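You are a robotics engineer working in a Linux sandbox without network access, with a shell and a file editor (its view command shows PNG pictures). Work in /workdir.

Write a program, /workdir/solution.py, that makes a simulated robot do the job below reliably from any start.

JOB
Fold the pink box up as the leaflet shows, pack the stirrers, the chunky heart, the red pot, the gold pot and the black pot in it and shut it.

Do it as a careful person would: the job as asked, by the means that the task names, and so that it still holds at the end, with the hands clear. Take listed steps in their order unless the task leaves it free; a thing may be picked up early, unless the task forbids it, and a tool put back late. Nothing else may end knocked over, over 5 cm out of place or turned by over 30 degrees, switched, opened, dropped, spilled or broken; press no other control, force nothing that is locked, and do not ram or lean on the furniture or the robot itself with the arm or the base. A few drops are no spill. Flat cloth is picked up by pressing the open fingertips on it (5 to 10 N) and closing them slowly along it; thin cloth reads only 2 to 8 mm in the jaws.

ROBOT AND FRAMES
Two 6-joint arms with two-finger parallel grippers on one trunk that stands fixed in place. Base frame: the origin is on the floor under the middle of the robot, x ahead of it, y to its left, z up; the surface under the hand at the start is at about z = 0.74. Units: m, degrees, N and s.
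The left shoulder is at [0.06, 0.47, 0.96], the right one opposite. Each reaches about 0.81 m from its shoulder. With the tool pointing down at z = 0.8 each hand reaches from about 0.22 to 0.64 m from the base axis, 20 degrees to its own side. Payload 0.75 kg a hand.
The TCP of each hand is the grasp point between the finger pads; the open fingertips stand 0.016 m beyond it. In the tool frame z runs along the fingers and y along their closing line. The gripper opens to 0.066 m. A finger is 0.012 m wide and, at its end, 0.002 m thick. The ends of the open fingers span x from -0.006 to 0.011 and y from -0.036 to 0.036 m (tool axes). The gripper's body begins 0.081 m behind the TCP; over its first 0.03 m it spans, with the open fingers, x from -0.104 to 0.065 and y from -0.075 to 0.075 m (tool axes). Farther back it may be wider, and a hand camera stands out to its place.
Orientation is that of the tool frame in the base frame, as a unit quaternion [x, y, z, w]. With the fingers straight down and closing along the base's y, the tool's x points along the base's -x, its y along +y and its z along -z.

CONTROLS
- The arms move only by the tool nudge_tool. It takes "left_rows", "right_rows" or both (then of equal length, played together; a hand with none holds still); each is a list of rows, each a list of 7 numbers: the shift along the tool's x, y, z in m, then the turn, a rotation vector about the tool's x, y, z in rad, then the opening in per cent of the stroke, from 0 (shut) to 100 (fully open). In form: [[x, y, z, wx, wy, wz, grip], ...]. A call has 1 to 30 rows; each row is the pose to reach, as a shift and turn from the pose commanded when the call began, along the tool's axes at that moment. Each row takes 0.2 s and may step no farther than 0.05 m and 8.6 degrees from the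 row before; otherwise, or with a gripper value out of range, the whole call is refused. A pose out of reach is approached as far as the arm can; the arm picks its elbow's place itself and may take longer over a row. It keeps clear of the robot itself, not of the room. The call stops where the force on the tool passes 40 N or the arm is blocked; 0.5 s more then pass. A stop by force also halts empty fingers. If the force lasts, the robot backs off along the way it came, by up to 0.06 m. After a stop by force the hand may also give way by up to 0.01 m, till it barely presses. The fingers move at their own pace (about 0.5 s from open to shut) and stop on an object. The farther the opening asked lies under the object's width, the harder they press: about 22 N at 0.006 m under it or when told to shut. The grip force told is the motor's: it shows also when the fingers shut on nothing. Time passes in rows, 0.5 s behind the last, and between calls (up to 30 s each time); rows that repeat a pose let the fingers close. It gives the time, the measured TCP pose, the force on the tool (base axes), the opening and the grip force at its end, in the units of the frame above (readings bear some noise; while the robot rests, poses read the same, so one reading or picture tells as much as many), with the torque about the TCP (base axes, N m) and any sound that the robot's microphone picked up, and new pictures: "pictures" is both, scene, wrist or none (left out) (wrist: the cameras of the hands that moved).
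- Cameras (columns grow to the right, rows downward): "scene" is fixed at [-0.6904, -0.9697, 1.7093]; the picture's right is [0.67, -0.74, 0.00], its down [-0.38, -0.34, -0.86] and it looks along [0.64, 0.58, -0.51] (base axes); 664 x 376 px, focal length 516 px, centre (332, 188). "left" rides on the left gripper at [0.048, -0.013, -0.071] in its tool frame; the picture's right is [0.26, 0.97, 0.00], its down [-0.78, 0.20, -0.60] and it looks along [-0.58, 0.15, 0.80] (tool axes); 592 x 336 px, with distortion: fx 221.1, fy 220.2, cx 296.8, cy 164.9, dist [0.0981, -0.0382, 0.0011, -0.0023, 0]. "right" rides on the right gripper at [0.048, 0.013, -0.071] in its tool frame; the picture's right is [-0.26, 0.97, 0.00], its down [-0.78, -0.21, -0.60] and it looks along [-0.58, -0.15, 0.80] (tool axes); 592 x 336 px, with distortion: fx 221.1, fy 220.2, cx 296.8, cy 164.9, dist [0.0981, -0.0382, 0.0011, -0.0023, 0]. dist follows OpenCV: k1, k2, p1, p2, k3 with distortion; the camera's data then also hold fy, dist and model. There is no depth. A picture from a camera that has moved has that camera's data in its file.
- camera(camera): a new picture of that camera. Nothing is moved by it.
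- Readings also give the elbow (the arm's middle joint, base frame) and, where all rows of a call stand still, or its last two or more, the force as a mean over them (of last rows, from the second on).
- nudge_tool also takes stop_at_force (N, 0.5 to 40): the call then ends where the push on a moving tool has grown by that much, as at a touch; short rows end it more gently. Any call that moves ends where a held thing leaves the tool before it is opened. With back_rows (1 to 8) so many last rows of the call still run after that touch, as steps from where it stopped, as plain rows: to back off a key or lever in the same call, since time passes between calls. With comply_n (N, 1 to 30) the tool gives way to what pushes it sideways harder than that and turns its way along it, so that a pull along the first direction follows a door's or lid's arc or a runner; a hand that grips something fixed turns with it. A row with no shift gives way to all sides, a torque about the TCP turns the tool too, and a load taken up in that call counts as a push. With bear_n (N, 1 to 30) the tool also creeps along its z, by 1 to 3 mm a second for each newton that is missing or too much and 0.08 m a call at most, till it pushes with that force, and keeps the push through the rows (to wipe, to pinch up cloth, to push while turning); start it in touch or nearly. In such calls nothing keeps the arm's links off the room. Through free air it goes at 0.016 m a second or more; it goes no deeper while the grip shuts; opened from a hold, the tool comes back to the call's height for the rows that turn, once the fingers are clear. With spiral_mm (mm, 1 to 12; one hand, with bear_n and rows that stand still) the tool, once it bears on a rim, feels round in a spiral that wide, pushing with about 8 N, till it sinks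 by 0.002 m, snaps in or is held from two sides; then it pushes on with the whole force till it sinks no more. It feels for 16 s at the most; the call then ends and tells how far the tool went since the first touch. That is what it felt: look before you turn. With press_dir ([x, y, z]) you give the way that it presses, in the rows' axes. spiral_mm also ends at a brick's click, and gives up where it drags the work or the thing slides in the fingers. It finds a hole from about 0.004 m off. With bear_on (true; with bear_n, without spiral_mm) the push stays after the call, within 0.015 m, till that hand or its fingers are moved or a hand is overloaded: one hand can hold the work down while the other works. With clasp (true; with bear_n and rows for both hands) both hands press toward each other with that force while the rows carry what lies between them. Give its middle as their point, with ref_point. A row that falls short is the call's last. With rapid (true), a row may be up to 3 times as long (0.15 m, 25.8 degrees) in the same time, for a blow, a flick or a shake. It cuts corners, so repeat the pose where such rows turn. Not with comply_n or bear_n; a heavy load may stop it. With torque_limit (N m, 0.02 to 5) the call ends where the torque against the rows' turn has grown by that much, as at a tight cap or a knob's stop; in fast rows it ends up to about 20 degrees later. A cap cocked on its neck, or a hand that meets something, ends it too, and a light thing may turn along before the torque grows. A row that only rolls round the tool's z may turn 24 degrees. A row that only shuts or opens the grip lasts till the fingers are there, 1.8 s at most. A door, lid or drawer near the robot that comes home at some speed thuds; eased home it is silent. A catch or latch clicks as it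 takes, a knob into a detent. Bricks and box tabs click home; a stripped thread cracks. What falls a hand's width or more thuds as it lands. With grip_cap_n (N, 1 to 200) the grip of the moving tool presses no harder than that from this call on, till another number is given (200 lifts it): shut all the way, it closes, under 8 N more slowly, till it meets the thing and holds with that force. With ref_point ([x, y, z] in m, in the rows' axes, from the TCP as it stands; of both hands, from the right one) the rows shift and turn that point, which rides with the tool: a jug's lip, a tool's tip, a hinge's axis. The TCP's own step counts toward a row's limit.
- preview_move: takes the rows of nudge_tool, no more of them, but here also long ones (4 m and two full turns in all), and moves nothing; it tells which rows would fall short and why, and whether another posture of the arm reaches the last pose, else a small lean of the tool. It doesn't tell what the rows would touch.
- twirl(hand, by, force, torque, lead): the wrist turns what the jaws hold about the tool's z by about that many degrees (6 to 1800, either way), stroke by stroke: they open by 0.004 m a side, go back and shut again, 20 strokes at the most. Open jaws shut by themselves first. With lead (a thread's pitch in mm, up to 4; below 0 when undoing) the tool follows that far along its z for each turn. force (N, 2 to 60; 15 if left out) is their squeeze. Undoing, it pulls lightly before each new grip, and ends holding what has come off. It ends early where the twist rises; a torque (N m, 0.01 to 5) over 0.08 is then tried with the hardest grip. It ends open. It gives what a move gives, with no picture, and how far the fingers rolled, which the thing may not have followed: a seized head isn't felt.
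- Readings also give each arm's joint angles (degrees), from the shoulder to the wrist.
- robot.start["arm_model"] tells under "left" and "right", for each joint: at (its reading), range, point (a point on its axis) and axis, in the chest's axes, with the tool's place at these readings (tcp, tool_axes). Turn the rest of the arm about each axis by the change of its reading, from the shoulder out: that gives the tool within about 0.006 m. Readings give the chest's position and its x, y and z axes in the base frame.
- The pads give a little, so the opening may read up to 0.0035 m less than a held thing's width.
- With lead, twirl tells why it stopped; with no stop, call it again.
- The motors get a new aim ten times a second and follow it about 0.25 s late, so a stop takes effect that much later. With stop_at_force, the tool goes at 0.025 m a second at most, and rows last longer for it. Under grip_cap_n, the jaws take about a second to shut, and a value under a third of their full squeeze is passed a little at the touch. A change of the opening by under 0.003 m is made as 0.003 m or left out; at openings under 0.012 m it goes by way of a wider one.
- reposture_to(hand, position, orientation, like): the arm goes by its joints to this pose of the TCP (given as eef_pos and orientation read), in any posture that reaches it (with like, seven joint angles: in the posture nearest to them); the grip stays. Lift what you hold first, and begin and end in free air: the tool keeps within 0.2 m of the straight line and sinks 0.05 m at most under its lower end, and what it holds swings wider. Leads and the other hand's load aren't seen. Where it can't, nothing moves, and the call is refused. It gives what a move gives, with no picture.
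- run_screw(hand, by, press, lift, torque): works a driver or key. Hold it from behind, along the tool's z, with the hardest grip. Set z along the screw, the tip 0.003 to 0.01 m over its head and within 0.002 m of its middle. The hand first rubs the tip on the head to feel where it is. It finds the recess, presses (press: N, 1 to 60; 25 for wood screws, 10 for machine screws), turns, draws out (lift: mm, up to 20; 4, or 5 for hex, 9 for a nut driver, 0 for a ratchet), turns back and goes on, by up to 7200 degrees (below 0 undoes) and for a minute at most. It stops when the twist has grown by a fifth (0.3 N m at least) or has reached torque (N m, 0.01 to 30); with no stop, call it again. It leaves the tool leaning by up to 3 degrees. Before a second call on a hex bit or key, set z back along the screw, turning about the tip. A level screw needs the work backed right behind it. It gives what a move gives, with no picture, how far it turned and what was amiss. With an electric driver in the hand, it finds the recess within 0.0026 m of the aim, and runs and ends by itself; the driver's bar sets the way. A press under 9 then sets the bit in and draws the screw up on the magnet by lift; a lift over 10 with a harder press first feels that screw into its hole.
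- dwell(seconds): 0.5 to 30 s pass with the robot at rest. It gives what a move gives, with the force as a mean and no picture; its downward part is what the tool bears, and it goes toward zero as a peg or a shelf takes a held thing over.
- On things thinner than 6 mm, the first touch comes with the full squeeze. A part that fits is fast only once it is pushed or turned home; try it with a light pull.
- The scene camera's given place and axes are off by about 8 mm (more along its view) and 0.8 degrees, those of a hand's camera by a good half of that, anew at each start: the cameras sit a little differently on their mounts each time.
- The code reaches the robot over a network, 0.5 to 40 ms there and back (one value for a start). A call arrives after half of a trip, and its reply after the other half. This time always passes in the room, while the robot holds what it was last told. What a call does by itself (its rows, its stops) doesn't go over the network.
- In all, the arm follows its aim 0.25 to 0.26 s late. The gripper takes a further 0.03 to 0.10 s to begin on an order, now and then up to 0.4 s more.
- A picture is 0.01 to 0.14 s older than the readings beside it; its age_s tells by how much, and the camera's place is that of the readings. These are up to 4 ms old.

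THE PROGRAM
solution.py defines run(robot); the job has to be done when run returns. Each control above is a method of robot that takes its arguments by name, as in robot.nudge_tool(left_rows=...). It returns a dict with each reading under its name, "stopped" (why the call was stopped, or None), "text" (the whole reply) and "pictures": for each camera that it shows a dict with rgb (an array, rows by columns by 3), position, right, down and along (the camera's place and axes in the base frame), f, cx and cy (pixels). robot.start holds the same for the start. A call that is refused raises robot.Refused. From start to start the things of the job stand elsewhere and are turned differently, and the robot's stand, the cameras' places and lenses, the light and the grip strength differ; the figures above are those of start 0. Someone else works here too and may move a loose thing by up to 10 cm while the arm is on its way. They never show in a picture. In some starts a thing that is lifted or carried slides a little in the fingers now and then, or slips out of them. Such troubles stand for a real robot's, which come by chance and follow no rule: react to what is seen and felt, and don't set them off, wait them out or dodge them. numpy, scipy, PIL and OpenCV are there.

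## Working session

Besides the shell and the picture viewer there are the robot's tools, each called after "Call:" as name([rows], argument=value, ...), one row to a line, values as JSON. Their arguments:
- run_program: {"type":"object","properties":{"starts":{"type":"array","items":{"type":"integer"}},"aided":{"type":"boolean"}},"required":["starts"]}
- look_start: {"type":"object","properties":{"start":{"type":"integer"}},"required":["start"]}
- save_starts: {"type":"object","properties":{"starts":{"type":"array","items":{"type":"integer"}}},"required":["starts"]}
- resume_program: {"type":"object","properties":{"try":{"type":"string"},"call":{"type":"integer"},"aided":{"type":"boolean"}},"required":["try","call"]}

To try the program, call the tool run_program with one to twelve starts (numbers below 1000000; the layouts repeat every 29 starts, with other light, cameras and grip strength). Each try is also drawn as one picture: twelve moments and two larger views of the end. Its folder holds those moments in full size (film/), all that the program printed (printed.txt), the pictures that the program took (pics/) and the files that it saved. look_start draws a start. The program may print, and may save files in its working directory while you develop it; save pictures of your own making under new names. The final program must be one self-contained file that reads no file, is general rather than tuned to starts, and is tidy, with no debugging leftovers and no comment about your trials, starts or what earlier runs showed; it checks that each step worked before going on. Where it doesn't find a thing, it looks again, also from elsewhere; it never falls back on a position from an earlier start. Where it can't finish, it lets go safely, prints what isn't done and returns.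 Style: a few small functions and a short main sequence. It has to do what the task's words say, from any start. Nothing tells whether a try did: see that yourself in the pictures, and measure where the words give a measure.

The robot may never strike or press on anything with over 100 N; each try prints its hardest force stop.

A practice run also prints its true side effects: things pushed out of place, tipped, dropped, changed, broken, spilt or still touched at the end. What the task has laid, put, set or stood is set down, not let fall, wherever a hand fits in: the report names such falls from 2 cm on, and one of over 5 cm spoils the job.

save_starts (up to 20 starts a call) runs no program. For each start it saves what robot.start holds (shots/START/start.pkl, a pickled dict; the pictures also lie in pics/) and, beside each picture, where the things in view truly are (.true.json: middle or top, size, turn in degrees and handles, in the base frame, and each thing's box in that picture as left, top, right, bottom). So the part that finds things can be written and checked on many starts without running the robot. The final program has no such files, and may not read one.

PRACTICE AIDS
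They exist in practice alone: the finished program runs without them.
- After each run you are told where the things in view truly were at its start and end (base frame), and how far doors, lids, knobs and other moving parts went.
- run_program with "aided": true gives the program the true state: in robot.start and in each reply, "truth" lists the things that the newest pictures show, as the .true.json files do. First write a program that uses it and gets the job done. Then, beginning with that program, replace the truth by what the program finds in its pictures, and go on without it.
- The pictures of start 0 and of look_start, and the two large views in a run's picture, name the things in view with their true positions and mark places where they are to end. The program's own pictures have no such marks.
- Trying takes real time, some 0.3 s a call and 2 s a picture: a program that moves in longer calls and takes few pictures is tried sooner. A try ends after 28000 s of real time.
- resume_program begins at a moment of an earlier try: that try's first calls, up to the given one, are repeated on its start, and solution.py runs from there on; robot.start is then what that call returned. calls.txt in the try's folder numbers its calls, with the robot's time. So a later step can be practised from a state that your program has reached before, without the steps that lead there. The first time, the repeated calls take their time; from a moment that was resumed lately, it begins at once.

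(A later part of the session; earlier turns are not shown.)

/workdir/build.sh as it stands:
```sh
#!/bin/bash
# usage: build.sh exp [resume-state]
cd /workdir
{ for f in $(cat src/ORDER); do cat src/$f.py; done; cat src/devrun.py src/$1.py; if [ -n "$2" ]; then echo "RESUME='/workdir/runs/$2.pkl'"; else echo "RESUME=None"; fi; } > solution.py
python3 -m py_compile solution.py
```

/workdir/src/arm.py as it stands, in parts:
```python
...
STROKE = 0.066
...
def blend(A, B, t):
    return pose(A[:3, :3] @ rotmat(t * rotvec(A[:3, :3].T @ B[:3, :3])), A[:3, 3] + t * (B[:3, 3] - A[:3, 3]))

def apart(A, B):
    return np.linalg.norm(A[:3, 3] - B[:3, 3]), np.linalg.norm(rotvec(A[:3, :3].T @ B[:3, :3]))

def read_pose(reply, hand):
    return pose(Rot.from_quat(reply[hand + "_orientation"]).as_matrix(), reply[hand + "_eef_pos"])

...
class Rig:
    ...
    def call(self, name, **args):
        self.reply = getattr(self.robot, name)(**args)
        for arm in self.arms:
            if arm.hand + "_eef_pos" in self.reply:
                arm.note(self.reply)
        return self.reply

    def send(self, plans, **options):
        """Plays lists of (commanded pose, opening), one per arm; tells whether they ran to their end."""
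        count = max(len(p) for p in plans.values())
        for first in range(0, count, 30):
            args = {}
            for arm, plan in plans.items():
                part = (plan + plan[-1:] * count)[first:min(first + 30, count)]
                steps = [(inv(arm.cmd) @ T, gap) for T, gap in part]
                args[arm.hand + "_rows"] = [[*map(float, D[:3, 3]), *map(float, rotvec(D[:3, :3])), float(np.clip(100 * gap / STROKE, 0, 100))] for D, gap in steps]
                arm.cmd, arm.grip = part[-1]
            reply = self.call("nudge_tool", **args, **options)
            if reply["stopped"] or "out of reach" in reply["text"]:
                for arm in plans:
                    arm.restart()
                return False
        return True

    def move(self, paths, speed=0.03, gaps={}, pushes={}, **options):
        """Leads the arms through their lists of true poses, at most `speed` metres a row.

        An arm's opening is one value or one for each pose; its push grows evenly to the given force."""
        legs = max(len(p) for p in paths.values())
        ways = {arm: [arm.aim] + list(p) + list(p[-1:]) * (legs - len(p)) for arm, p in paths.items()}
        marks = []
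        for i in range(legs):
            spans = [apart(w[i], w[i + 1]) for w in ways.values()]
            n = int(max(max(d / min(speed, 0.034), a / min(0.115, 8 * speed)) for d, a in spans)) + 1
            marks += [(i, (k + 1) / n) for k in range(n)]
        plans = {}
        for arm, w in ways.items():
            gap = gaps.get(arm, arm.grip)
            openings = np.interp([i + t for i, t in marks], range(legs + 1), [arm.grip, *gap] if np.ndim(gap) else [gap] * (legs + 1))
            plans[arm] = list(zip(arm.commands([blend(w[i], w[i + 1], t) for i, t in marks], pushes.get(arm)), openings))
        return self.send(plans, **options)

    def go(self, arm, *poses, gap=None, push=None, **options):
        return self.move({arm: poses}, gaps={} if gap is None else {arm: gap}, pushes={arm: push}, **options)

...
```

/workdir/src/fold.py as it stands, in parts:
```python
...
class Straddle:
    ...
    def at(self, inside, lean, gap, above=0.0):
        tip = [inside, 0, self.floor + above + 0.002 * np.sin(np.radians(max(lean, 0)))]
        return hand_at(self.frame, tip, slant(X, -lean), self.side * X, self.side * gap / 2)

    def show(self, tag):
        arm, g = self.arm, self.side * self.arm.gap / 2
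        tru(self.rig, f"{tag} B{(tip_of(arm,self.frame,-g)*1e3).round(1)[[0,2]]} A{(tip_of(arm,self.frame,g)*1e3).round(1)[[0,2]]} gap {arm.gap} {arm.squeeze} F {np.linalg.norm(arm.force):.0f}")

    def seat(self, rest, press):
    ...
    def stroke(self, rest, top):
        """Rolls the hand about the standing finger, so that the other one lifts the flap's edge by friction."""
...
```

```bash
cd /workdir; cat src/calib.py src/hands.py src/fold.py src/devrun.py src/e15.py
```

```text
# ---------------------------------------------------------------- the flat blank and the calibration on it
CARD = 0.0026
HALF_OUTLINE = np.array([
    (0, -193.8), (34, -193.8), (38, -196.7), (66, -196.7), (70, -193.8), (91.6, -193.8), (93.6, -144.4), (100, -143.2),
    (135.7, -143.2), (145.8, -123.2), (145.8, -86), (147.7, -83), (147.7, 83), (145.8, 86), (145.8, 122.4), (135.7, 142.3),
    (100, 142.3), (97, 144.5), (111.2, 153), (124.4, 170.3), (135.2, 191.5), (135.2, 278), (92.4, 294.8), (87.7, 300.7),
    (75.6, 344.1), (0, 344.1)]) / 1000
OUTLINE = np.vstack([HALF_OUTLINE[:-1], HALF_OUTLINE[:0:-1] * [-1, 1]])
FINGER_LINES = np.array([[(-0.8, 32.9, 16), (8.9, 32.9, 15.9)], [(-14.6, 36.5, -24), (-0.8, 32.9, 16)], [(8.9, 35.1, 16), (17.2, 51.5, -24)]]) / 1000

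def along_lines(lines, spacing):
    """Points spread over line segments, with the segments' directions."""
    pts, dirs = [], []
    for a, b in lines:
        n = int(np.linalg.norm(b - a) / spacing)
        pts += [a + (b - a) * (i + 1) / (n + 1) for i in range(n)]
        dirs += [unit(b - a)] * n
    return np.array(pts), np.array(dirs)

RIM = np.c_[OUTLINE, np.full(len(OUTLINE), CARD)]
RIM_EDGES = along_lines([(a, b) for a, b in zip(RIM, np.roll(RIM, -1, 0)) if np.linalg.norm(b - a) > 0.015], 0.005)
FINGER_EDGES = along_lines([*FINGER_LINES, *(FINGER_LINES[:, ::-1] * [1, -1, 1])], 0.002)

def cross_lines(view, T, edges, reach):
    """Pixel lines across projected edges, running from their left to their right side."""
    pts, dirs = edges
    uv = view.pixels(T, pts)
    t = view.pixels(T, pts + dirs * 1e-3) - uv
    t /= np.linalg.norm(t, axis=1, keepdims=True) + 1e-9
    normal = np.c_[-t[:, 1], t[:, 0]]
    steps = np.arange(-reach - 6, reach + 6.01, 0.5)
    xy = (uv[:, None] + steps[:, None] * normal[:, None]).astype(np.float32)
    local = apply(inv(T), pts)
    h, w = view.value.shape
    inside = (local[:, 2] > 0.03) & (np.hypot(local[:, 0], local[:, 1]) < 1.5 * local[:, 2]) & np.all((uv > 5) & (uv < [w - 6, h - 6]), 1)
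    return xy, normal, steps, inside

def sample(image, xy):
    return cv2.remap(image, xy[..., 0], xy[..., 1], cv2.INTER_LINEAR, borderMode=cv2.BORDER_REPLICATE)

def peaks(strength, allowed, xy):
    """The strongest allowed peak on each line, to a fraction of a pixel, and its strength."""
    top = allowed & (strength >= np.roll(strength, 1, 1)) & (strength > np.roll(strength, -1, 1))
    score = np.where(top, strength, 0)
    i, k = score.argmax(1).clip(1, strength.shape[1] - 2), np.arange(len(xy))
    a, b, c = strength[k, i - 1], strength[k, i], strength[k, i + 1]
    shift = np.clip(0.5 * (a - c) / np.minimum(a - 2 * b + c, -1e-6), -1, 1)
    return xy[k, i] + shift[:, None] * (xy[k, i + 1] - xy[k, i]), score[k, i]

def match_rim(view, T, reach):
    """Finds the blank's outline, pink inside and lit but not pink outside; T is the camera in the box's frame."""
    xy, normal, steps, inside = cross_lines(view, T, RIM_EDGES, reach)
    red, value = sample(view.red, xy), sample(view.value, xy)
    within, beyond = np.roll(value, 6, 1), np.roll(value, -10, 1)
    allowed = (beyond > 0.35 * within) & (np.roll(red, 6, 1) > 0.12 * within) & (np.roll(red, -10, 1) < 0.06 * beyond) & (np.abs(steps) <= reach)
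    found, strength = peaks(-ndimage.gaussian_filter1d(red, 2, axis=1, order=1), allowed, xy)
    ok = inside & (strength > 1.2)
    return RIM_EDGES[0][ok], found[ok], normal[ok]

def match_fingers(view, T, reach):
    """Finds the dark open fingers; T is the camera in the tool's frame."""
    xy, normal, steps, inside = cross_lines(view, T, FINGER_EDGES, reach)
    value = sample(view.value, xy)[:, ::-1]
    found, strength = peaks(ndimage.gaussian_filter1d(value, 2, axis=1, order=1), (np.roll(value, 7, 1) < 75) & (np.abs(steps) <= reach), xy[:, ::-1])
    ok = inside & (strength > 4)
    return FINGER_EDGES[0][ok], found[ok], normal[ok]

def misfit(view, T, match):
    pts, found, normal = match
    return ((view.pixels(T, pts) - found) * normal).sum(1)

def solve(residuals, spread, scale, start=None):
    """Robust least squares with a normal prior of the given spread around zero."""
    x = np.zeros(len(spread)) if start is None else np.array(start, float)
    for _ in range(5):
        r = residuals(x)
        J = np.column_stack([(residuals(x + 1e-3 * s * e) - r) * 1e3 for s, e in zip(spread, np.eye(len(x)))])
        z = x / spread
        for _ in range(6):
            w = 1 / (scale**2 + (r + J @ (z - x / spread))**2) / 4
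            z = np.linalg.solve(J.T @ (w[:, None] * J) + np.eye(len(x)), J.T @ (w * (J @ (x / spread) - r)))
        done, x = np.abs(z - x / spread).max() < 0.02, z * spread
        if done:
            break
    return x

def flat(x, y, yaw):
    return pose(rz(yaw), [x, y, TABLE])

def planar(T):
    return np.array([T[0, 3], T[1, 3], np.arctan2(T[1, 0], T[0, 0]) % (2 * np.pi)])

def search_blank(view, near=None):
    """The best place of the blank's shape among the pink and blue of a picture, and its score."""
    cell = 0.004
    xs, ys = np.arange(-0.1, 0.9, cell), np.arange(-0.7, 0.5, cell)
    rgb, ok = top_view(view.pic, view.camera(), xs, ys, TABLE + CARD)
    r, g, b = np.moveaxis(rgb.astype(np.float32) + 1, 2, 0)
    lit = ok & (np.maximum(r, b) > 50)
    pink = lit & (r > 1.15 * g) & (b > 0.72 * g)
    evidence = pink.astype(np.float32) - (lit & (r < 1.03 * g) & (b > 0.9 * r))
    best, half = (-np.inf, None), 100
    for yaw in np.radians(np.arange(110, 251, 3)):
        shape = np.zeros((2 * half + 1,) * 2, np.uint8)
        cv2.fillPoly(shape, [np.round(OUTLINE @ rz(yaw)[:2, :2].T / cell + half).astype(np.int32)], 1)
        kernel = 2 * shape.astype(np.float32) - cv2.dilate(shape, np.ones((17, 17), np.uint8))
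        score = cv2.filter2D(evidence, -1, kernel, borderType=cv2.BORDER_CONSTANT)
        if near is not None:
            score -= 3e4 * ((xs[None] - near[0, 3])**2 + (ys[:, None] - near[1, 3])**2) + 1e3 * apart(flat(0, 0, yaw), near)[1]**2
        i, j = np.unravel_index(score.argmax(), score.shape)
        best = max(best, (score[i, j], flat(xs[j], ys[i], yaw)), key=lambda found: found[0])
    return best[1], best[0] * cell**2 / cv2.contourArea(OUTLINE.astype(np.float32))

def fit_rim(view, box, reaches=(24, 14, 8, 5, 3)):
    """Matches the outline with the camera left free; None unless the fit is close."""
    T = inv(box) @ view.camera()
    for reach in reaches:
        match = match_rim(view, T, reach)
        if len(match[0]) < 30:
            return None
        T = T @ twist(solve(lambda x: misfit(view, T @ twist(x), match), np.array([0.04] * 3 + [0.006] * 3) * reach / 12, reach / 8))
    close = np.abs(misfit(view, T, match)) < 0.8
    return tuple(part[close] for part in match) if close.mean() > 0.8 and close.sum() > 40 else None

ARM_SPREAD = np.r_[np.radians([1, 1, 1, 3, 3, 3, 1, 0.7, 0.5, 0.4, 0.4, 0.4]), [0.004] * 3]

def fit_mount(view):
    """Finds the fingers in a hand's picture, which tells how its camera sits."""
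    arm, x = view.arm, np.zeros(6)
    for reach in (26, 16, 8, 4, 3):
        match = match_fingers(view, arm.mount @ twist(x), reach)
        x = solve(lambda x: misfit(view, arm.mount @ twist(x), match), ARM_SPREAD[9:], reach / 10, x)
    close = np.abs(misfit(view, arm.mount @ twist(x), match)) < 0.5
    return (tuple(part[close] for part in match), x) if close.sum() > 55 else None

def adjust(rig, boxes, rims, fingers):
    """Fits both arms' errors and the places of the blank to all matched pictures at once."""
    def residuals(x):
        errors = {rig.left: x[:15], rig.right: x[15:30]}
        places = [inv(B @ pose(rz(d[2]), [d[0], d[1], 0])) for B, d in zip(boxes, x[30:].reshape(-1, 3))]
        return np.concatenate([misfit(v, places[k] @ v.camera(errors[v.arm]), m) for v, k, m in rims]
                              + [2 * misfit(v, v.arm.mount @ twist(errors[v.arm][9:]), m) for v, m in fingers])
    spread = np.r_[ARM_SPREAD, ARM_SPREAD, [0.1, 0.1, 0.3] * len(boxes)]
    x = np.r_[rig.left.error, rig.right.error, np.zeros(3 * len(boxes))]
    for scale in (5, 0.7):
        x = solve(residuals, spread, scale, x)
    rig.left.error, rig.right.error = x[:15], x[15:30]
    for arm in rig.arms:
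        arm.aim = fk(arm.hand, true_joints(arm.hand, arm.aim_q, arm.error))
    boxes[:] = [B @ pose(rz(d[2]), [d[0], d[1], 0]) for B, d in zip(boxes, x[30:].reshape(-1, 3))]
    return [np.median(np.abs(misfit(v, inv(boxes[k]) @ v.camera(), m))) for v, k, m in rims]

def viewpoint(arm, target, yaw, pitch, distance, roll=0.0):
    """The pose from which the hand's camera sees a point above its fingers; drawn back till the arm reaches it."""
    R = down(yaw, pitch, roll)
    T = pose(R, target - R @ (unit([-0.36, 0, 0.93]) * distance + arm.mount[:3, 3]))
    for _ in range(30):
        if ik(arm.hand, T) is not None and ik(arm.hand, T)[2] > 0.55:
            break
        T[:2, 3] += 0.01 * unit(shoulder(arm.hand)[:2] - T[:2, 3])
    return T

LOOKS = {
    "right": [((0, 0.0), 0, -8, 0.32, 0), ((0, 0.2), -25, -12, 0.25, 0), ((0.02, 0.14), 90, 10, 0.25, 0), ((0.02, -0.02), 120, 15, 0.22, 15), ((0, -0.08), 70, 0, 0.2, -15), ((0.06, 0.1), 40, 25, 0.2, 0)],
    "left": [((0, -0.1), -75, 0, 0.3, 0), ((0, -0.1), -20, 0, 0.25, -15), ((0, -0.13), -80, 0, 0.18, 0), ((0, 0.0), -80, 30, 0.27, 0), ((0.02, -0.12), -135, 5, 0.24, 15)]}
PARK = {"left": pose(down(-45), [0.3, 0.27, 0.98]), "right": pose(down(45), [0.3, -0.3, 1.0])}

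def calibrate(rig):
    start = rig.robot.start["pictures"]
    scene = View(start["scene"], None)
    found = [search_blank(scene), search_blank(View(start["right"], rig.right))]
    boxes = [max(found, key=lambda f: f[1])[0]]
    rims, fingers = [], []
    for arm in (rig.right, rig.left):
        for i, (spot, yaw, pitch, distance, roll) in enumerate(LOOKS[arm.hand]):
            T = viewpoint(arm, apply(boxes[0], [*spot, 0]), yaw, pitch, distance, roll)
            if not arm.reaches(T):
                continue
            rig.jump(arm, T) if i == 0 else rig.go(arm, T, T, T)
            view = rig.look(arm)
            mount = fit_mount(view)
            if mount and not any(v.arm is arm for v, _ in fingers):
                fingers.append((view, mount[0]))
                arm.error[9:] = mount[1]
            match = fit_rim(view, boxes[0], (10, 6, 4, 3)) if sum(v.arm is arm for v, _, _ in rims) > 1 else None
            match = match or fit_rim(view, search_blank(view, boxes[0])[0])
            if match:
                rims.append((view, 0, match))
                e = adjust(rig, boxes, rims, fingers)
            log("look", arm.hand, i, bool(mount), match and len(match[0]), np.round(e, 2), planar(boxes[0]).round(4))
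        rig.go(arm, PARK[arm.hand])
    return boxes[0]

# ---------------------------------------------------------------- hand poses
def hand_at(frame, tip, pointing, closing, offset=0.0):
    """The tool pose that puts a fingertip, `offset` along the closing line from the middle, on a point of the frame."""
    z = unit(pointing)
    y = unit(closing - z * np.dot(closing, z))
    R = np.column_stack([np.cross(y, z), y, z])
    return frame @ pose(R, np.asarray(tip, float) - R @ (TIP + [0, offset, 0]))

def slant(toward, degrees):
    """Down, leaning so that the tip goes toward a level direction."""
    a = np.radians(degrees)
    return np.sin(a) * unit([toward[0], toward[1], 0]) + [0, 0, -np.cos(a)]

def raised(T, height):
    return pose(T[:3, :3], T[:3, 3] + [0, 0, height])

def tip_of(arm, frame, offset=0.0):
    return apply(inv(frame) @ arm.tool(), TIP + [0, offset, 0])

# ---------------------------------------------------------------- folding
X, Y, Z = np.eye(3)

def hinge_frame(box, x, y, inward):
    """A frame on a crease of the flat blank whose x axis points from the flap to the panel that carries it."""
    return box @ pose(rz(np.arctan2(inward[1], inward[0])), [x, y, 0])

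def shifted(T, shift):
    return pose(T[:3, :3], T[:3, 3] + shift)

def carry(rig, box, goal, s):
    """Slides the box by one of its side walls."""
    arm, T = rig.right, hand_at(np.eye(4), [s * 0.101, 0.03, 0.026], slant(-s * X, 8), X)
    rig.go(arm, raised(box @ T, 0.07), box @ T, gap=0.05)
    rig.go(arm, arm.aim, gap=0.0, grip_cap_n=200)
    rig.go(arm, *[blend(box, goal, t) @ T for t in np.linspace(0.2, 1, 5)], goal @ T, speed=0.015)
    rig.go(arm, arm.aim, gap=0.03)
    rig.go(arm, raised(arm.aim, 0.07))

class Straddle:
    """The right hand astride a flap: one finger stands on the panel beside the crease, the other beyond the flap's edge."""

    def __init__(self, rig, frame, side, width):
        self.rig, self.arm, self.frame, self.side, self.width, self.floor = rig, rig.right, frame, side, width, CARD

    def at(self, inside, lean, gap, above=0.0):
        tip = [inside, 0, self.floor + above + 0.002 * np.sin(np.radians(max(lean, 0)))]
        return hand_at(self.frame, tip, slant(X, -lean), self.side * X, self.side * gap / 2)

    def show(self, tag):
        arm, g = self.arm, self.side * self.arm.gap / 2
        tru(self.rig, f"{tag} B{(tip_of(arm,self.frame,-g)*1e3).round(1)[[0,2]]} A{(tip_of(arm,self.frame,g)*1e3).round(1)[[0,2]]} gap {arm.gap} {arm.squeeze} F {np.linalg.norm(arm.force):.0f}")

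    def seat(self, rest, press):
        rig, arm, lean = self.rig, self.arm, -2.5 if rest < 4 else -1.0
        self.reach = self.width * np.cos(np.radians(rest))
        self.inside = min(0.009, (STROKE - self.reach) * 0.55)
        wide = min(STROKE, self.reach + 0.019)
        rig.go(arm, self.at(self.inside, lean, wide, 0.06), self.at(self.inside, lean, wide, 0.012), gap=wide)
        rig.go(arm, self.at(self.inside, lean, wide), speed=0.006, push=-5 * Z)
        self.floor = tip_of(arm, self.frame, self.side * wide / 2)[2]
        rig.go(arm, self.at(self.inside, lean, wide), self.at(self.inside, lean, wide), push=-press * Z)
        rig.go(arm, arm.aim, gap=self.reach - 0.003, grip_cap_n=14); self.show("shut")

    def stroke(self, rest, top):
        """Rolls the hand about the standing finger, so that the other one lifts the flap's edge by friction."""
        rig, arm = self.rig, self.arm
        self.seat(rest, 20)
        grip = arm.gap - 0.004
        for lean in np.linspace(0, top, 6)[1:]:
            if arm.squeeze < 7.5 and grip > self.reach - 0.003:
                grip -= 0.0032
            rig.go(arm, self.at(self.inside + 0.002, lean, arm.gap), gap=grip, speed=0.006, push=arm.push * (0.8 if np.linalg.norm(arm.force) > 31 else 1))
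            self.show(f"lean {lean:.0f}")
            if arm.squeeze < 0.5:
                break
        else:
            rig.call("dwell", seconds=5)
        rig.go(arm, self.at(self.inside, lean, STROKE, 0.002), gap=STROKE, push=0 * Z)
        rig.go(arm, self.at(self.inside, 0, STROKE, 0.07))

    def pinch(self, rest, top):
        """Shuts the fingers on a flap that is well up, bends it over and holds it till the crease has set."""
        rig, arm = self.rig, self.arm
        self.seat(rest, 16)
        gaps = np.linspace(arm.gap, 0.004, 8)[1:]
        rig.go(arm, *[self.at(0.003, 6, g) for g in gaps], gap=[*(gaps[:-1] - 0.004), 0], speed=0.006, grip_cap_n=18); self.show("closed")
        if arm.gap < 0.012:
            rig.go(arm, self.at(0.002, top - 90, 0.003), speed=0.008, push=-7 * Z, grip_cap_n=200); self.show("top")
            rig.call("dwell", seconds=9); self.show("held")
        rig.go(arm, self.at(0.005, 15, 0.03, 0.004), self.at(0.015, 0, 0.05, 0.01), gap=[0.03, 0.05], speed=0.012, push=0 * Z)
        rig.go(arm, raised(arm.aim, 0.08))

# ---------------------------------------------------------------- DEV
import os, traceback
LOGF = []
def log(*a):
    LOGF.append(" ".join(str(x) for x in a))
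np.set_printoptions(precision=4, suppress=True, linewidth=200)
class Proxy:
    def __init__(s, robot, n=0):
        s.robot, s.n, s.start, s.Refused, s.last, s.hist = robot, n, robot.start, robot.Refused, robot.start, []
    def __getattr__(s, name):
        def f(**kw):
            s.n += 1
            r = s.last = getattr(s.robot, name)(**kw)
            if r.get("stopped"): log("STOP", s.n, r["stopped"][:150])
            for l in r["text"].split("\n"):
                if any(w in l for w in ("sound", "click", "thud", "heard", "short", "clear")): log("  !", s.n, l[:200])
            s.hist.append((s.n, name, {k: v for k, v in r.items() if k != "pictures"}))
            return r
        return f
TRUTH = {}
def tru(rig, tag=""):
    t = rig.robot.last.get("truth") or []
    TRUTH.update({x["name"].replace("pink box ", ""): x for x in t})
    short = lambda n: "".join(w[0] for w in n.split()[2:]).upper() if len(n.split()) > 3 else n.split()[-1]
    b = TRUTH.get("pink box")
    log(f"[{rig.robot.n}]", tag, b and f"({b['centre'][0]*1e3:.0f} {b['centre'][1]*1e3:.0f} {b['yaw']:.0f} t{b['tilt']})", " ".join(f"{short(x['name'])}={x['now']:.0f}" for x in sorted(t, key=lambda x: x["name"]) if "now" in x and abs(x["now"]) > 1.5))
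MIDS = {"pink box": (0, 0), "right side": (122.2, 0), "left side": (-122.2, 0), "front wall": (0, -112), "back wall": (0, 112), "lid": (0, 219), "inner wall": (0, -169), "wall top": (0, -141),
        "right front ear": (122.9, -113), "left front ear": (-122.9, -113), "right back ear": (122.9, 113), "left back ear": (-122.9, 113)}
def true_box(rig):
    t = {x["name"].replace("pink box ", ""): x for x in rig.robot.last.get("truth") or []}
    b = t.get("pink box") or TRUTH["pink box"]
    ks = [k for k in MIDS if k in t and abs(t[k]["centre"][2] - 0.7412) < 0.002]
    if len(ks) < 4: return flat(*b["centre"][:2], np.radians(b["yaw"]))
    A = np.array([MIDS[k] for k in ks]) / 1e3; B = np.array([t[k]["centre"][:2] for k in ks])
    a, bb = (A - A.mean(0)) @ [1, 1j], (B - B.mean(0)) @ [1, 1j]
    yaw = np.angle((bb * a.conj()).sum())
    return flat(*(B.mean(0) - rz(yaw)[:2, :2] @ A.mean(0)), yaw)
def ang(name): return TRUTH[name]["now"]
TRACK = []
_send = Rig.send
def _send_logged(rig, plans, **o):
    ok = _send(rig, plans, **o)
    if ok:
        for a in plans: TRACK.append((a.hand, ik(a.hand, a.cmd), a.q, a.lead.copy(), a.force, a.tool()[2, 3]))
    return ok
Rig.send = _send_logged

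SHOTS = []
def shot(rig, source, tag=""):
    v = rig.look(source)
    t = {x["name"].replace("pink box ", ""): x for x in rig.robot.last.get("truth") or []}
    TRUTH.update(t)
    SHOTS.append(dict(tag=tag, n=rig.robot.n, pic=v.pic, cam=v.camera(), truth=dict(TRUTH), seen=list(t), box=true_box(rig), tools=[(a.tool(), a.gap) for a in rig.arms], hand=getattr(source, "hand", source)))
    return v
def snapshot(rig, name, **state):
    robot, rig.robot = rig.robot, None
    pickle.dump((robot.n, rig, SCENE_ERROR, TRUTH, state), open(f"state_{name}.pkl", "wb"))
    rig.robot = robot
    log("SNAP", name, robot.n)
def run(robot):
    import sys, types
    mod = sys.modules.setdefault(Arm.__module__, types.ModuleType(Arm.__module__))
    for k, v in list(globals().items()):
        if isinstance(v, type): setattr(mod, k, v)
    t0 = time.time()
    robot = Proxy(robot)
    try:
        if RESUME:
            robot.n, rig, SCENE_ERROR[:], t, state = pickle.load(open(RESUME, "rb"))
            TRUTH.update(t)
            rig.robot = robot
            for a in rig.arms: a.__dict__.setdefault('push', np.zeros(3))
        else:
            rig, state = Rig(robot), {}
        experiment(rig, **state)
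    except Exception:
        log(traceback.format_exc()); print(traceback.format_exc()[-600:])
    log("real", round(time.time() - t0), "cpu", round(time.process_time()))
    open("log.txt", "w").write("\n".join(LOGF) + "\n")
    pickle.dump(robot.hist, open("hist.pkl", "wb")); pickle.dump(SHOTS, open("shots.pkl", "wb")); pickle.dump(TRACK, open("track.pkl", "wb"))
FLAPS={'left side':(-0.0965,0.04,X,1,0.0512),'right side':(0.0965,0.0,-X,-1,0.0512),'left lid wing':(-0.0924,0.24,X,1,0.0428),'right lid wing':(0.0924,0.22,-X,-1,0.0428),'lid flap':(0.0,0.3005,-Y,1,0.0435),'inner wall':(0,-0.1444,Y,-1,0.0494)}
def flap(rig,box,name,top):
    x,y,inw,side,width=FLAPS[name]; R=rig.right
    for i in range(5):
        S=Straddle(rig,hinge_frame(box,x,y,inw),side,width)
        rig.go(R,S.at(0.008,0,STROKE,0.09),gap=STROKE)
        shot(rig,R,name); box=true_box(rig); rest=ang(name); tru(rig,f'== {name} {planar(box)}')
        if rest>0.55*top: return box
        S=Straddle(rig,hinge_frame(box,x,y,inw),side,width)
        S.pinch(rest,top) if rest>28 else S.stroke(rest,36)
    raise Trouble(name)
def experiment(rig, box=None):
    L,R=rig.arms
    box=flap(rig,box,'left side',134)
    carry(rig,box,flat(0.39,-0.2,np.pi),-1)
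    shot(rig,R); shot(rig,'scene'); box=true_box(rig); tru(rig,f'carried {planar(box)}')
    snapshot(rig,'far',box=box)
    box=flap(rig,box,'right side',134)
    snapshot(rig,'near',box=box)
```

View /workdir/start0/pics/000_scene.png

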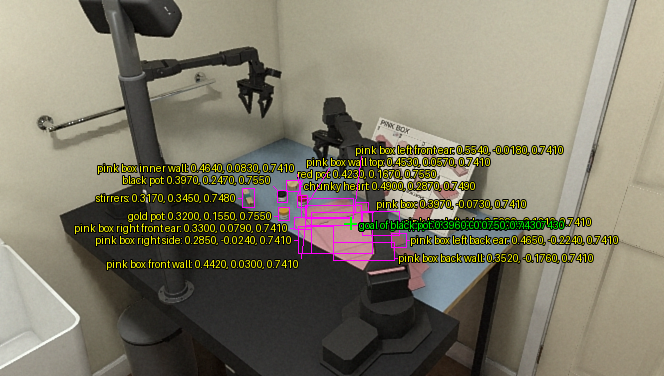

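```bash
cd /workdir; cat runs/028_start20/log.txt | cut -c1-170 | head -50; ls runs/028_start20 runs/028_start20/film | head -40; ls pics | head; cat last.sh
```

```text
[27] == left side [ 0.3822 -0.1348  3.0151] (382 -135 173 t0) 
[31] shut B[-52.3   0.9] A[2.2 3.3] gap 0.0546 12.6 F 20 (386 -135 173 t0) 
[32] lean 7 B[-47.3  10.2] A[6.3 3.6] gap 0.054 11.0 F 19 (383 -134 172 t0) LS=11
[33] lean 14 B[-44.6  16.3] A[7.6 3.7] gap 0.0537 9.4 F 18 (382 -135 171 t0) LS=18
[34] lean 22 B[-41.2  23.1] A[8.6 4. ] gap 0.0534 7.3 F 18 (381 -135 171 t0) LS=26
[35] lean 29 B[-34.9  26.5] A[7.5 3.9] gap 0.048 0.1 F 16 (379 -135 171 t0) LS=6
[39] == left side [ 0.3751 -0.134   2.9931] (375 -134 172 t0) LS=6
[43] shut B[-49.    1.4] A[6.8 3.1] gap 0.0558 11.2 F 23 (376 -134 171 t0) LS=6
[44] lean 7 B[-47.6  10.4] A[7.2 3.7] gap 0.0552 11.2 F 18 (376 -134 171 t0) LS=16
[45] lean 14 B[-44.6  16.7] A[8.4 3.7] gap 0.0546 10.6 F 17 (375 -133 171 t0) LS=24
[46] lean 22 B[-41.3  23.2] A[9.1 3.8] gap 0.054 8.0 F 17 (375 -133 171 t0) LS=32
[47] lean 29 B[-37.9  29.3] A[9.2 4.2] gap 0.0534 5.8 F 17 (375 -133 171 t0) LS=40
[48] lean 36 B[-32.4  32.6] A[8.3 4. ] gap 0.0498 0.8 F 16 (371 -133 170 t0) LS=42
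[53] == left side [ 0.3682 -0.132   2.9766] (368 -132 170 t0) LS=20
[57] shut B[-44.9   1.2] A[9.7 3.1] gap 0.0546 12.9 F 23 (370 -132 170 t0) LS=20
[58] lean 7 B[-43.5   9.8] A[9.2 3.5] gap 0.0531 8.4 F 17 (370 -132 170 t0) LS=30
[59] lean 14 B[-40.3  16. ] A[10.3  3.4] gap 0.0522 5.5 F 17 (369 -132 170 t0) LS=39
[60] lean 22 B[-35.8  21.5] A[10.   3.8] gap 0.0492 3.2 F 17 (367 -132 170 t0) LS=46
[61] lean 29 B[-31.4  25.8] A[9.  4.1] gap 0.0459 3.0 F 17 (365 -131 170 t0) LS=52
[62] lean 36 B[-28.1  30.3] A[9.2 4. ] gap 0.0456 1.6 F 19 (365 -131 170 t0) LS=59
Traceback (most recent call last):
  File "solution.py", line 645, in run
    experiment(rig, **state)
    ~~~~~~~~~~^^^^^^^^^^^^^^
  File "solution.py", line 664, in experiment
    box=flap(rig,box,'left side',134)
  File "solution.py", line 660, in flap
    S.pinch(rest,top) if rest>28 else S.stroke(rest,36)
                                      ~~~~~~~~^^^^^^^^^
  File "solution.py", line 556, in stroke
    rig.go(arm, self.at(self.inside, lean, STROKE, 0.002), gap=STROKE, push=0 * Z)
    ~~~~~~^^^^^^^^^^^^^^^^^^^^^^^^^^^^^^^^^^^^^^^^^^^^^^^^^^^^^^^^^^^^^^^^^^^^^^^^
  File "solution.py", line 242, in go
    return self.move({arm: poses}, gaps={} if gap is None else {arm: gap}, pushes={arm: push}, **options)
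           ~~~~~~~~~^^^^^^^^^^^^^^^^^^^^^^^^^^^^^^^^^^^^^^^^^^^^^^^^^^^^^^^^^^^^^^^^^^^^^^^^^^^^^^^^^^^^^
  File "solution.py", line 239, in move
    return self.send(plans, **options)
           ~~~~~~~~~^^^^^^^^^^^^^^^^^^
  File "solution.py", line 612, in _send_logged
    ok = _send(rig, plans, **o)
  File "solution.py", line 216, in send
    reply = self.call("nudge_tool", **args, **options)
  File "solution.py", line 200, in call
    self.reply = getattr(self.robot, name)(**args)
                 ~~~~~~~~~~~~~~~~~~~~~~~~~^^^^^^^^
  File "solution.py", line 583, in f
    r = s.last = getattr(s.robot, name)(**kw)
                 ~~~~~~~~~~~~~~~~~~~~~~^^^^^^
runs/028_start20:
calls.txt
film
film.png
hist.pkl
log.txt
pics
printed.txt
shots.pkl
solution.py
track.pkl

runs/028_start20/film:
00_36s.png
01_42s.png
02_48s.png
03_54s.png
04_60s.png
05_65s.png
06_77s.png
07_82s.png
08_89s.png
09_95s.png
10_101s.png
11_101s.png
cd /workdir; D=$(ls -d runs/*_start* | tail -1); echo $D; cat $D/log.txt
```

```bash
cd /workdir; python3 - <<'E'
import re
s=open('src/arm.py').read()
old=s[s.index("    def send(self, plans"):s.index("        for first in range(0, count, 30):")]
new='''    def send(self, plans, **options):
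        """Plays equally long lists of (commanded pose, opening), one per arm; tells whether they ran to their end."""
        ways = {arm: [arm.cmd] + [T for T, _ in plan] for arm, plan in plans.items()}
        marks = subdivide(ways.values(), 0.048, 0.145)
        plans = {arm: [(blend(ways[arm][i], plan[i][0], t), plan[i][1]) for i, t in marks] for arm, plan in plans.items()}
        count = len(marks)
'''
s=s.replace(old,new)
s=s.replace("part = (plan + plan[-1:] * count)[first:min(first + 30, count)]","part = plan[first:first + 30]")
old=s[s.index("        marks = []\n        for i in range(legs):"):s.index("        plans = {}\n")]
s=s.replace(old,"        marks = subdivide(ways.values(), min(speed, 0.034), min(0.115, 8 * speed))\n")
s=s.replace("def read_pose(reply",'''def subdivide(ways, step, turn):
    """Marks (leg, fraction) that cut lists of poses into steps of at most the given length and turn."""
    marks = []
    for i, legs in enumerate(zip(*[zip(way, way[1:]) for way in ways])):
        n = int(max(max(d / step, a / turn) for d, a in (apart(*leg) for leg in legs))) + 1
        marks += [(i, (k + 1) / n) for k in range(n)]
    return marks

def read_pose(reply''')
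open('src/arm.py','w').write(s)
s=open('src/fold.py').read()
old=s[s.index("        grip = arm.gap - 0.004\n"):s.index("        rig.go(arm, self.at(self.inside, lean, STROKE, 0.002)")]
new='''        grip = arm.gap - 0.004
        for lean in np.arange(12, top + 1, 6):
            rig.go(arm, self.at(self.inside + 0.002, lean, arm.gap), gap=grip, speed=0.006, push=arm.push * (0.8 if np.linalg.norm(arm.force) > 31 else 1))
            if arm.squeeze < 6.5:
                break
        self.show(f"lean {lean:.0f}")
        if arm.squeeze > 0.5:
            rig.call("dwell", seconds=7); self.show("held")
'''
s=s.replace(old,new).replace("self.seat(rest, 20)","self.seat(rest, 22)")
open('src/fold.py','w').write(s)
E
./build.sh e15 025_start20/state_cal
```

```text
(no output)
```

Call:
resume_program(try="025_start20", call=25, aided=true)

```text
start 20: the program ran to its end; ended at 153 s after 58 calls; force stops 0; side effects: none; picture: runs/029_start20/film.png
truly, at the start (base frame, m): pink box middle [0.382, -0.135, 0.741], turned 173.0 degrees; stirrers middle [0.476, 0.175, 0.748], turned -93.0 degrees; pink box inside top [0.382, -0.137, 0.743], turned 173.0 degrees; chunky heart middle [0.579, 0.203, 0.749], turned -89.0 degrees; red pot middle [0.386, 0.18, 0.755], turned -136.0 degrees; gold pot middle [0.303, 0.199, 0.755], turned -81.0 degrees; black pot middle [0.461, 0.333, 0.755], turned 150.0 degrees; pink box right front ear middle [0.276, -0.008, 0.741], turned to -0.0 degrees (shut 90.0, open 0.0); pink box right side middle [0.261, -0.12, 0.741], turned to 0.0 degrees (shut 90.0, open 0.0); pink box front wall middle [0.397, -0.024, 0.741], turned to -0.0 degrees (shut 90.0, open 0.0); pink box wall top middle [0.4, 0.005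, 0.741], turned to -0.0 degrees (shut 90.0, open 0.0); pink box inner wall middle [0.404, 0.033, 0.741], turned to -0.0 degrees (shut 90.0, open 0.0); pink box right back ear middle [0.247, -0.23, 0.741], turned to 0.0 degrees (shut 90.0, open 0.0); pink box back wall middle [0.368, -0.246, 0.741], turned to -0.0 degrees (shut 90.0, open 0.0); pink box left front ear middle [0.518, -0.039, 0.741], turned to -0.0 degrees (shut 90.0, open 0.0); pink box left side middle [0.504, -0.15, 0.741], turned to 0.0 degrees (shut 90.0, open 0.0)
truly, at the end (base frame, m): pink box middle [0.367, -0.128, 0.741], turned 169.0 degrees; stirrers middle [0.476, 0.175, 0.748], turned -93.0 degrees; pink box inside top [0.367, -0.13, 0.743], turned 169.0 degrees; chunky heart middle [0.579, 0.203, 0.749], turned -89.0 degrees; red pot middle [0.386, 0.18, 0.755], turned -136.0 degrees; gold pot middle [0.303, 0.199, 0.755], turned -81.0 degrees; black pot middle [0.461, 0.333, 0.755], turned 150.0 degrees; pink box left side middle [0.485, -0.15, 0.753], turned to 25.5 degrees (shut 90.0, open 0.0); pink box left back ear middle [0.464, -0.26, 0.753], turned to 0.1 degrees (shut 90.0, open 0.0); pink box back wall middle [0.347, -0.238, 0.741], turned to -0.0 degrees (shut 90.0, open 0.0); pink box left front ear middle [0.505, -0.039, 0.752], turned to -0.1 degrees (shut 90.0, open 0.0); pink box left lid wing middle [0.436, -0.367, 0.742], turned to 0.0 degrees (shut 90.0, open 0.0); pink box front wall middle [0.388, -0.017, 0.742], turned to 0.5 degrees (shut 90.0, open 0.0); pink box lid middle [0.327, -0.343, 0.741], turned to -0.0 degrees (shut 90.0, open 0.0); pink box wall top middle [0.393, 0.011, 0.742], turned to -0.1 degrees (shut 90.0, open 0.0); box leaflet middle [0.743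, -0.122, 0.873], turned -92.0 degrees
truly, parts that move: pink box right front ear turns from 90 (shut) to 0 (open) degrees: -0 at the start, -0 to -0 on the way, -0 at the end; pink box right side turns from 90 (shut) to 0 (open) degrees: 0 at the start, 0 to 0.2 on the way, 0.2 at the end; pink box front wall turns from 90 (shut) to 0 (open) degrees: -0 at the start, -0 to 0.7 on the way, 0.5 at the end; pink box wall top turns from 90 (shut) to 0 (open) degrees: -0 at the start, -0.1 to -0 on the way, -0.1 at the end; pink box inner wall turns from 90 (shut) to 0 (open) degrees: -0 at the start, -0 to -0 on the way, -0 at the end; pink box right back ear turns from 90 (shut) to 0 (open) degrees: 0 at the start, 0 to 0 on the way, 0 at the end; pink box back wall turns from 90 (shut) to 0 (open) degrees: -0 at the start, -0 to 0.3 on the way, -0 at the end; pink box left front ear turns from 90 (shut) to 0 (open) degrees: -0 at the start, -0.1 to -0 on the way, -0.1 at the end
Traceback (most recent call last):
  File "solution.py", line 650, in run
    experiment(rig, **state)
    ~~~~~~~~~~^^^^^^^^^^^^^^
  File "solution.py", line 669, in experiment
    box=flap(rig,box,'left side',134)
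  File "solution.py", line 666, in flap
    raise Trouble(name)
<run_path>.Trouble: left side
```

```bash
cd /workdir; ./last.sh | cut -c1-170
```

```text
runs/029_start20
[27] == left side [ 0.3822 -0.1348  3.0151] (382 -135 173 t0) 
[31] shut B[-52.2   1.1] A[1.8 3.6] gap 0.054 12.3 F 20 (386 -135 173 t0) 
[35] lean 30 B[-37.4  29.2] A[7.9 3.9] gap 0.0519 5.8 F 19 (381 -134 171 t0) LS=34
[36] held B[-36.6  29.3] A[8.3 4. ] gap 0.0516 5.8 F 16 (381 -134 171 t0) LS=34
[40] == left side [ 0.3778 -0.1338  2.9884] (378 -134 171 t0) LS=15
[44] shut B[-46.    1.2] A[8.8 3.1] gap 0.0549 12.9 F 26 (379 -133 171 t0) LS=15
[47] lean 24 B[-37.5  24.5] A[10.4  3.8] gap 0.0522 4.2 F 19 (377 -133 171 t0) LS=45
[48] held B[-36.6  24.5] A[11.3  3.8] gap 0.0522 4.2 F 17 (377 -133 170 t0) LS=45
[52] == left side [ 0.3738 -0.133   2.9769] (374 -133 170 t0) LS=22
[56] shut B[-43.8   1.4] A[8.4 3.3] gap 0.0522 11.8 F 27 (375 -133 170 t0) LS=23
[58] lean 18 B[-37.8  18.7] A[9.7 3.7] gap 0.0498 5.2 F 20 (374 -133 170 t0) LS=46
[59] held B[-37.   18.7] A[10.5  3.8] gap 0.0498 5.2 F 17 (374 -133 170 t0) LS=46
[63] == left side [ 0.3701 -0.1328  2.9652] (370 -133 170 t0) LS=23
[67] shut B[-44.1   1. ] A[8.1 3. ] gap 0.0522 12.6 F 26 (372 -132 170 t0) LS=23
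[69] lean 18 B[-37.9  18.6] A[9.4 3.9] gap 0.0495 5.3 F 18 (372 -132 169 t0) LS=47
[70] held B[-37.6  18.5] A[9.6 3.8] gap 0.0495 4.3 F 16 (371 -132 169 t0) LS=47
[74] == left side [ 0.3679 -0.1305  2.9578] (368 -130 169 t0) LS=25
[78] shut B[-43.8   1.2] A[8.4 3.2] gap 0.0522 13.5 F 27 (370 -130 169 t0) LS=25
[80] lean 18 B[-38.3  18.5] A[8.7 3.7] gap 0.0492 3.6 F 20 (370 -130 169 t0) LS=49
[81] held B[-37.3  18.6] A[9.6 3.8] gap 0.0492 2.9 F 18 (370 -129 169 t0) LS=49
Traceback (most recent call last):
  File "solution.py", line 650, in run
    experiment(rig, **state)
    ~~~~~~~~~~^^^^^^^^^^^^^^
  File "solution.py", line 669, in experiment
    box=flap(rig,box,'left side',134)
  File "solution.py", line 666, in flap
    raise Trouble(name)
<run_path>.Trouble: left side

real 58 cpu 1
```

```bash
cd /workdir; python3 - <<'E'
s=open('src/fold.py').read()
old=s[s.index("        rig.go(arm, arm.aim, gap=self.reach - 0.003"):s.index("    def stroke(")]
new='''        gaps = np.linspace(wide, self.reach + self.inside - 0.002, 4)[1:]
        rig.go(arm, *[self.at(self.inside, lean, gap) for gap in gaps], gap=gaps, grip_cap_n=squeeze)
        rig.go(arm, arm.aim, gap=self.reach - 0.006); self.show("shut")

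'''
s=s.replace(old,new).replace("def seat(self, rest, press)","def seat(self, rest, press, squeeze)")
old=s[s.index("        self.seat(rest, 22)\n"):s.index("        self.show(f\"lean {lean:.0f}\")")]
new='''        self.seat(rest, 22, 10)
        for lean in np.arange(12, top + 1, 8):
            grip = arm.gap - 0.008
            rig.go(arm, self.at(self.inside + 0.002, lean, arm.gap), gap=grip, speed=0.006, push=arm.push * (0.8 if np.linalg.norm(arm.force) > 31 else 1))
            self.show(f"lean {lean:.0f}")
            if arm.squeeze < 4:
                break
'''
s=s.replace(old,new).replace("self.seat(rest, 16)","self.seat(rest, 18, 10)").replace("        self.show(f\"lean {lean:.0f}\")\n        if arm.squeeze > 0.5","        if arm.squeeze > 0.5")
open('src/fold.py','w').write(s)
E
./build.sh e15 025_start20/state_cal
```

```text
(no output)
```

Call:
resume_program(try="025_start20", call=25, aided=true)

```text
start 20: the program ran to its end; ended at 141 s after 58 calls; force stops 0; side effects: none; picture: runs/030_start20/film.png
truly, at the start (base frame, m): pink box middle [0.382, -0.135, 0.741], turned 173.0 degrees; stirrers middle [0.476, 0.175, 0.748], turned -93.0 degrees; pink box inside top [0.382, -0.137, 0.743], turned 173.0 degrees; chunky heart middle [0.579, 0.203, 0.749], turned -89.0 degrees; red pot middle [0.386, 0.18, 0.755], turned -136.0 degrees; gold pot middle [0.303, 0.199, 0.755], turned -81.0 degrees; black pot middle [0.461, 0.333, 0.755], turned 150.0 degrees; pink box right front ear middle [0.276, -0.008, 0.741], turned to -0.0 degrees (shut 90.0, open 0.0); pink box right side middle [0.261, -0.12, 0.741], turned to 0.0 degrees (shut 90.0, open 0.0); pink box front wall middle [0.397, -0.024, 0.741],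 turned to -0.0 degrees (shut 90.0, open 0.0); pink box wall top middle [0.4, 0.005, 0.741], turned to -0.0 degrees (shut 90.0, open 0.0); pink box inner wall middle [0.404, 0.033, 0.741], turned to -0.0 degrees (shut 90.0, open 0.0); pink box right back ear middle [0.247, -0.23, 0.741], turned to 0.0 degrees (shut 90.0, open 0.0); pink box back wall middle [0.368, -0.246, 0.741], turned to -0.0 degrees (shut 90.0, open 0.0); pink box left front ear middle [0.518, -0.039, 0.741], turned to -0.0 degrees (shut 90.0, open 0.0); pink box left side middle [0.504, -0.15, 0.741], turned to 0.0 degrees (shut 90.0, open 0.0)
truly, at the end (base frame, m): pink box middle [0.332, -0.124, 0.742], turned 167.0 degrees; stirrers middle [0.476, 0.175, 0.748], turned -93.0 degrees; pink box inside top [0.332, -0.126, 0.743], turned 167.0 degrees; chunky heart middle [0.579, 0.203, 0.749], turned -89.0 degrees; red pot middle [0.386, 0.18, 0.755], turned -136.0 degrees; gold pot middle [0.303, 0.199, 0.755], turned -81.0 degrees; black pot middle [0.461, 0.333, 0.755], turned 150.0 degrees; pink box left side middle [0.448, -0.151, 0.754], turned to 30.0 degrees (shut 90.0, open 0.0); pink box left back ear middle [0.423, -0.26, 0.754], turned to 0.1 degrees (shut 90.0, open 0.0); pink box left front ear middle [0.473, -0.041, 0.754], turned to -0.1 degrees (shut 90.0, open 0.0); pink box back wall middle [0.307, -0.234, 0.742], turned to -0.0 degrees (shut 90.0, open 0.0); pink box left lid wing middle [0.392, -0.366, 0.742], turned to 0.0 degrees (shut 90.0, open 0.0); pink box front wall middle [0.357, -0.015, 0.742], turned to 0.2 degrees (shut 90.0, open 0.0); pink box wall top middle [0.364, 0.013, 0.742], turned to -0.1 degrees (shut 90.0, open 0.0); pink box lid middle [0.284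, -0.338, 0.741], turned to 0.0 degrees (shut 90.0, open 0.0); pink box inner wall middle [0.37, 0.041, 0.742], turned to -0.1 degrees (shut 90.0, open 0.0)
truly, parts that move: pink box right front ear turns from 90 (shut) to 0 (open) degrees: -0 at the start, -0 to -0 on the way, -0 at the end; pink box right side turns from 90 (shut) to 0 (open) degrees: 0 at the start, 0 to 0.1 on the way, 0.1 at the end; pink box front wall turns from 90 (shut) to 0 (open) degrees: -0 at the start, -0 to 0.6 on the way, 0.2 at the end; pink box wall top turns from 90 (shut) to 0 (open) degrees: -0 at the start, -0.1 to -0 on the way, -0.1 at the end; pink box inner wall turns from 90 (shut) to 0 (open) degrees: -0 at the start, -0.1 to -0 on the way, -0.1 at the end; pink box right back ear turns from 90 (shut) to 0 (open) degrees: 0 at the start, 0 to 0 on the way, 0 at the end; pink box back wall turns from 90 (shut) to 0 (open) degrees: -0 at the start, -0 to 0.2 on the way, -0 at the end; pink box left front ear turns from 90 (shut) to 0 (open) degrees: -0 at the start, -0.1 to -0 on the way, -0.1 at the end
Traceback (most recent call last):
  File "solution.py", line 652, in run
    experiment(rig, **state)
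    ~~~~~~~~~~^^^^^^^^^^^^^^
  File "solution.py", line 671, in experiment
    box=flap(rig,box,'left side',134)
  File "solution.py", line 668, in flap
    raise Trouble(name)
<run_path>.Trouble: left side
```

```bash
cd /workdir; ./last.sh | cut -c1-170
```

```text
runs/030_start20
[27] == left side [ 0.3822 -0.1348  3.0151] (382 -135 173 t0) 
[32] shut B[-49.8   1.2] A[5.6 3.5] gap 0.0555 9.5 F 18 (384 -135 173 t0) 
[33] lean 12 B[-45.3  14.5] A[8.6 3.7] gap 0.0549 9.1 F 19 (382 -135 172 t0) LS=16
[34] lean 20 B[-42.   22.1] A[9.2 4.1] gap 0.0543 8.7 F 19 (381 -134 172 t0) LS=24
[35] lean 28 B[-36.8  27.5] A[7.9 4.3] gap 0.0504 6.8 F 18 (379 -134 171 t0) LS=32
[36] lean 36 B[-33.1  31.9] A[6.1 4.2] gap 0.048 9.0 F 16 (379 -134 171 t0) LS=38
[37] held B[-32.   31.9] A[7.2 4.3] gap 0.048 8.6 F 16 (378 -134 171 t0) LS=38
[41] == left side [ 0.374  -0.1332  2.9867] (374 -133 171 t0) LS=18
[46] shut B[-44.9   1.9] A[11.2  3.3] gap 0.0561 8.8 F 17 (374 -133 171 t0) LS=18
[47] lean 12 B[-42.5  14.3] A[11.4  3.7] gap 0.0549 9.1 F 19 (374 -133 171 t0) LS=33
[48] lean 20 B[-38.2  21.6] A[9.8 4.3] gap 0.051 6.9 F 16 (373 -133 171 t0) LS=43
[49] lean 28 B[-32.8  25.3] A[7.1 4.4] gap 0.045 6.6 F 16 (370 -132 170 t0) LS=48
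[50] lean 36 B[-29.1  30.2] A[7.4 4.4] gap 0.0447 9.1 F 19 (370 -132 170 t0) LS=55
[51] held B[-28.6  30.2] A[7.9 4.4] gap 0.0447 8.3 F 18 (369 -132 170 t0) LS=56
[55] == left side [ 0.366  -0.1314  2.9627] (366 -131 170 t0) LS=29
[60] shut B[-39.9   1.9] A[11.3  3.2] gap 0.0513 7.9 F 13 (367 -131 170 t0) LS=29
[61] closed B[-27.9   9.4] A[9.7 4.9] gap 0.0378 16.5 F 17 (358 -130 169 t0) LS=41
[65] == left side [ 0.3552 -0.1291  2.9457] (355 -129 169 t0) LS=30
[70] shut B[-39.9   2.2] A[10.8  3.3] gap 0.0507 8.7 F 16 (356 -129 169 t0) LS=30
[71] closed B[-28.1   9.4] A[9.2 5. ] gap 0.0375 14.0 F 16 (348 -127 168 t0) LS=42
[75] == left side [ 0.3443 -0.1263  2.9295] (344 -126 168 t0) LS=30
[80] shut B[-39.6   2. ] A[11.   3.2] gap 0.0507 8.9 F 14 (345 -126 168 t0) LS=30
[81] closed B[-26.2   9. ] A[11.3  4.6] gap 0.0378 14.3 F 14 (335 -125 167 t0) LS=41
Traceback (most recent call last):
  File "solution.py", line 652, in run
    experiment(rig, **state)
    ~~~~~~~~~~^^^^^^^^^^^^^^
  File "solution.py", line 671, in experiment
    box=flap(rig,box,'left side',134)
  File "solution.py", line 668, in flap
    raise Trouble(name)
<run_path>.Trouble: left side

real 50 cpu 1
```

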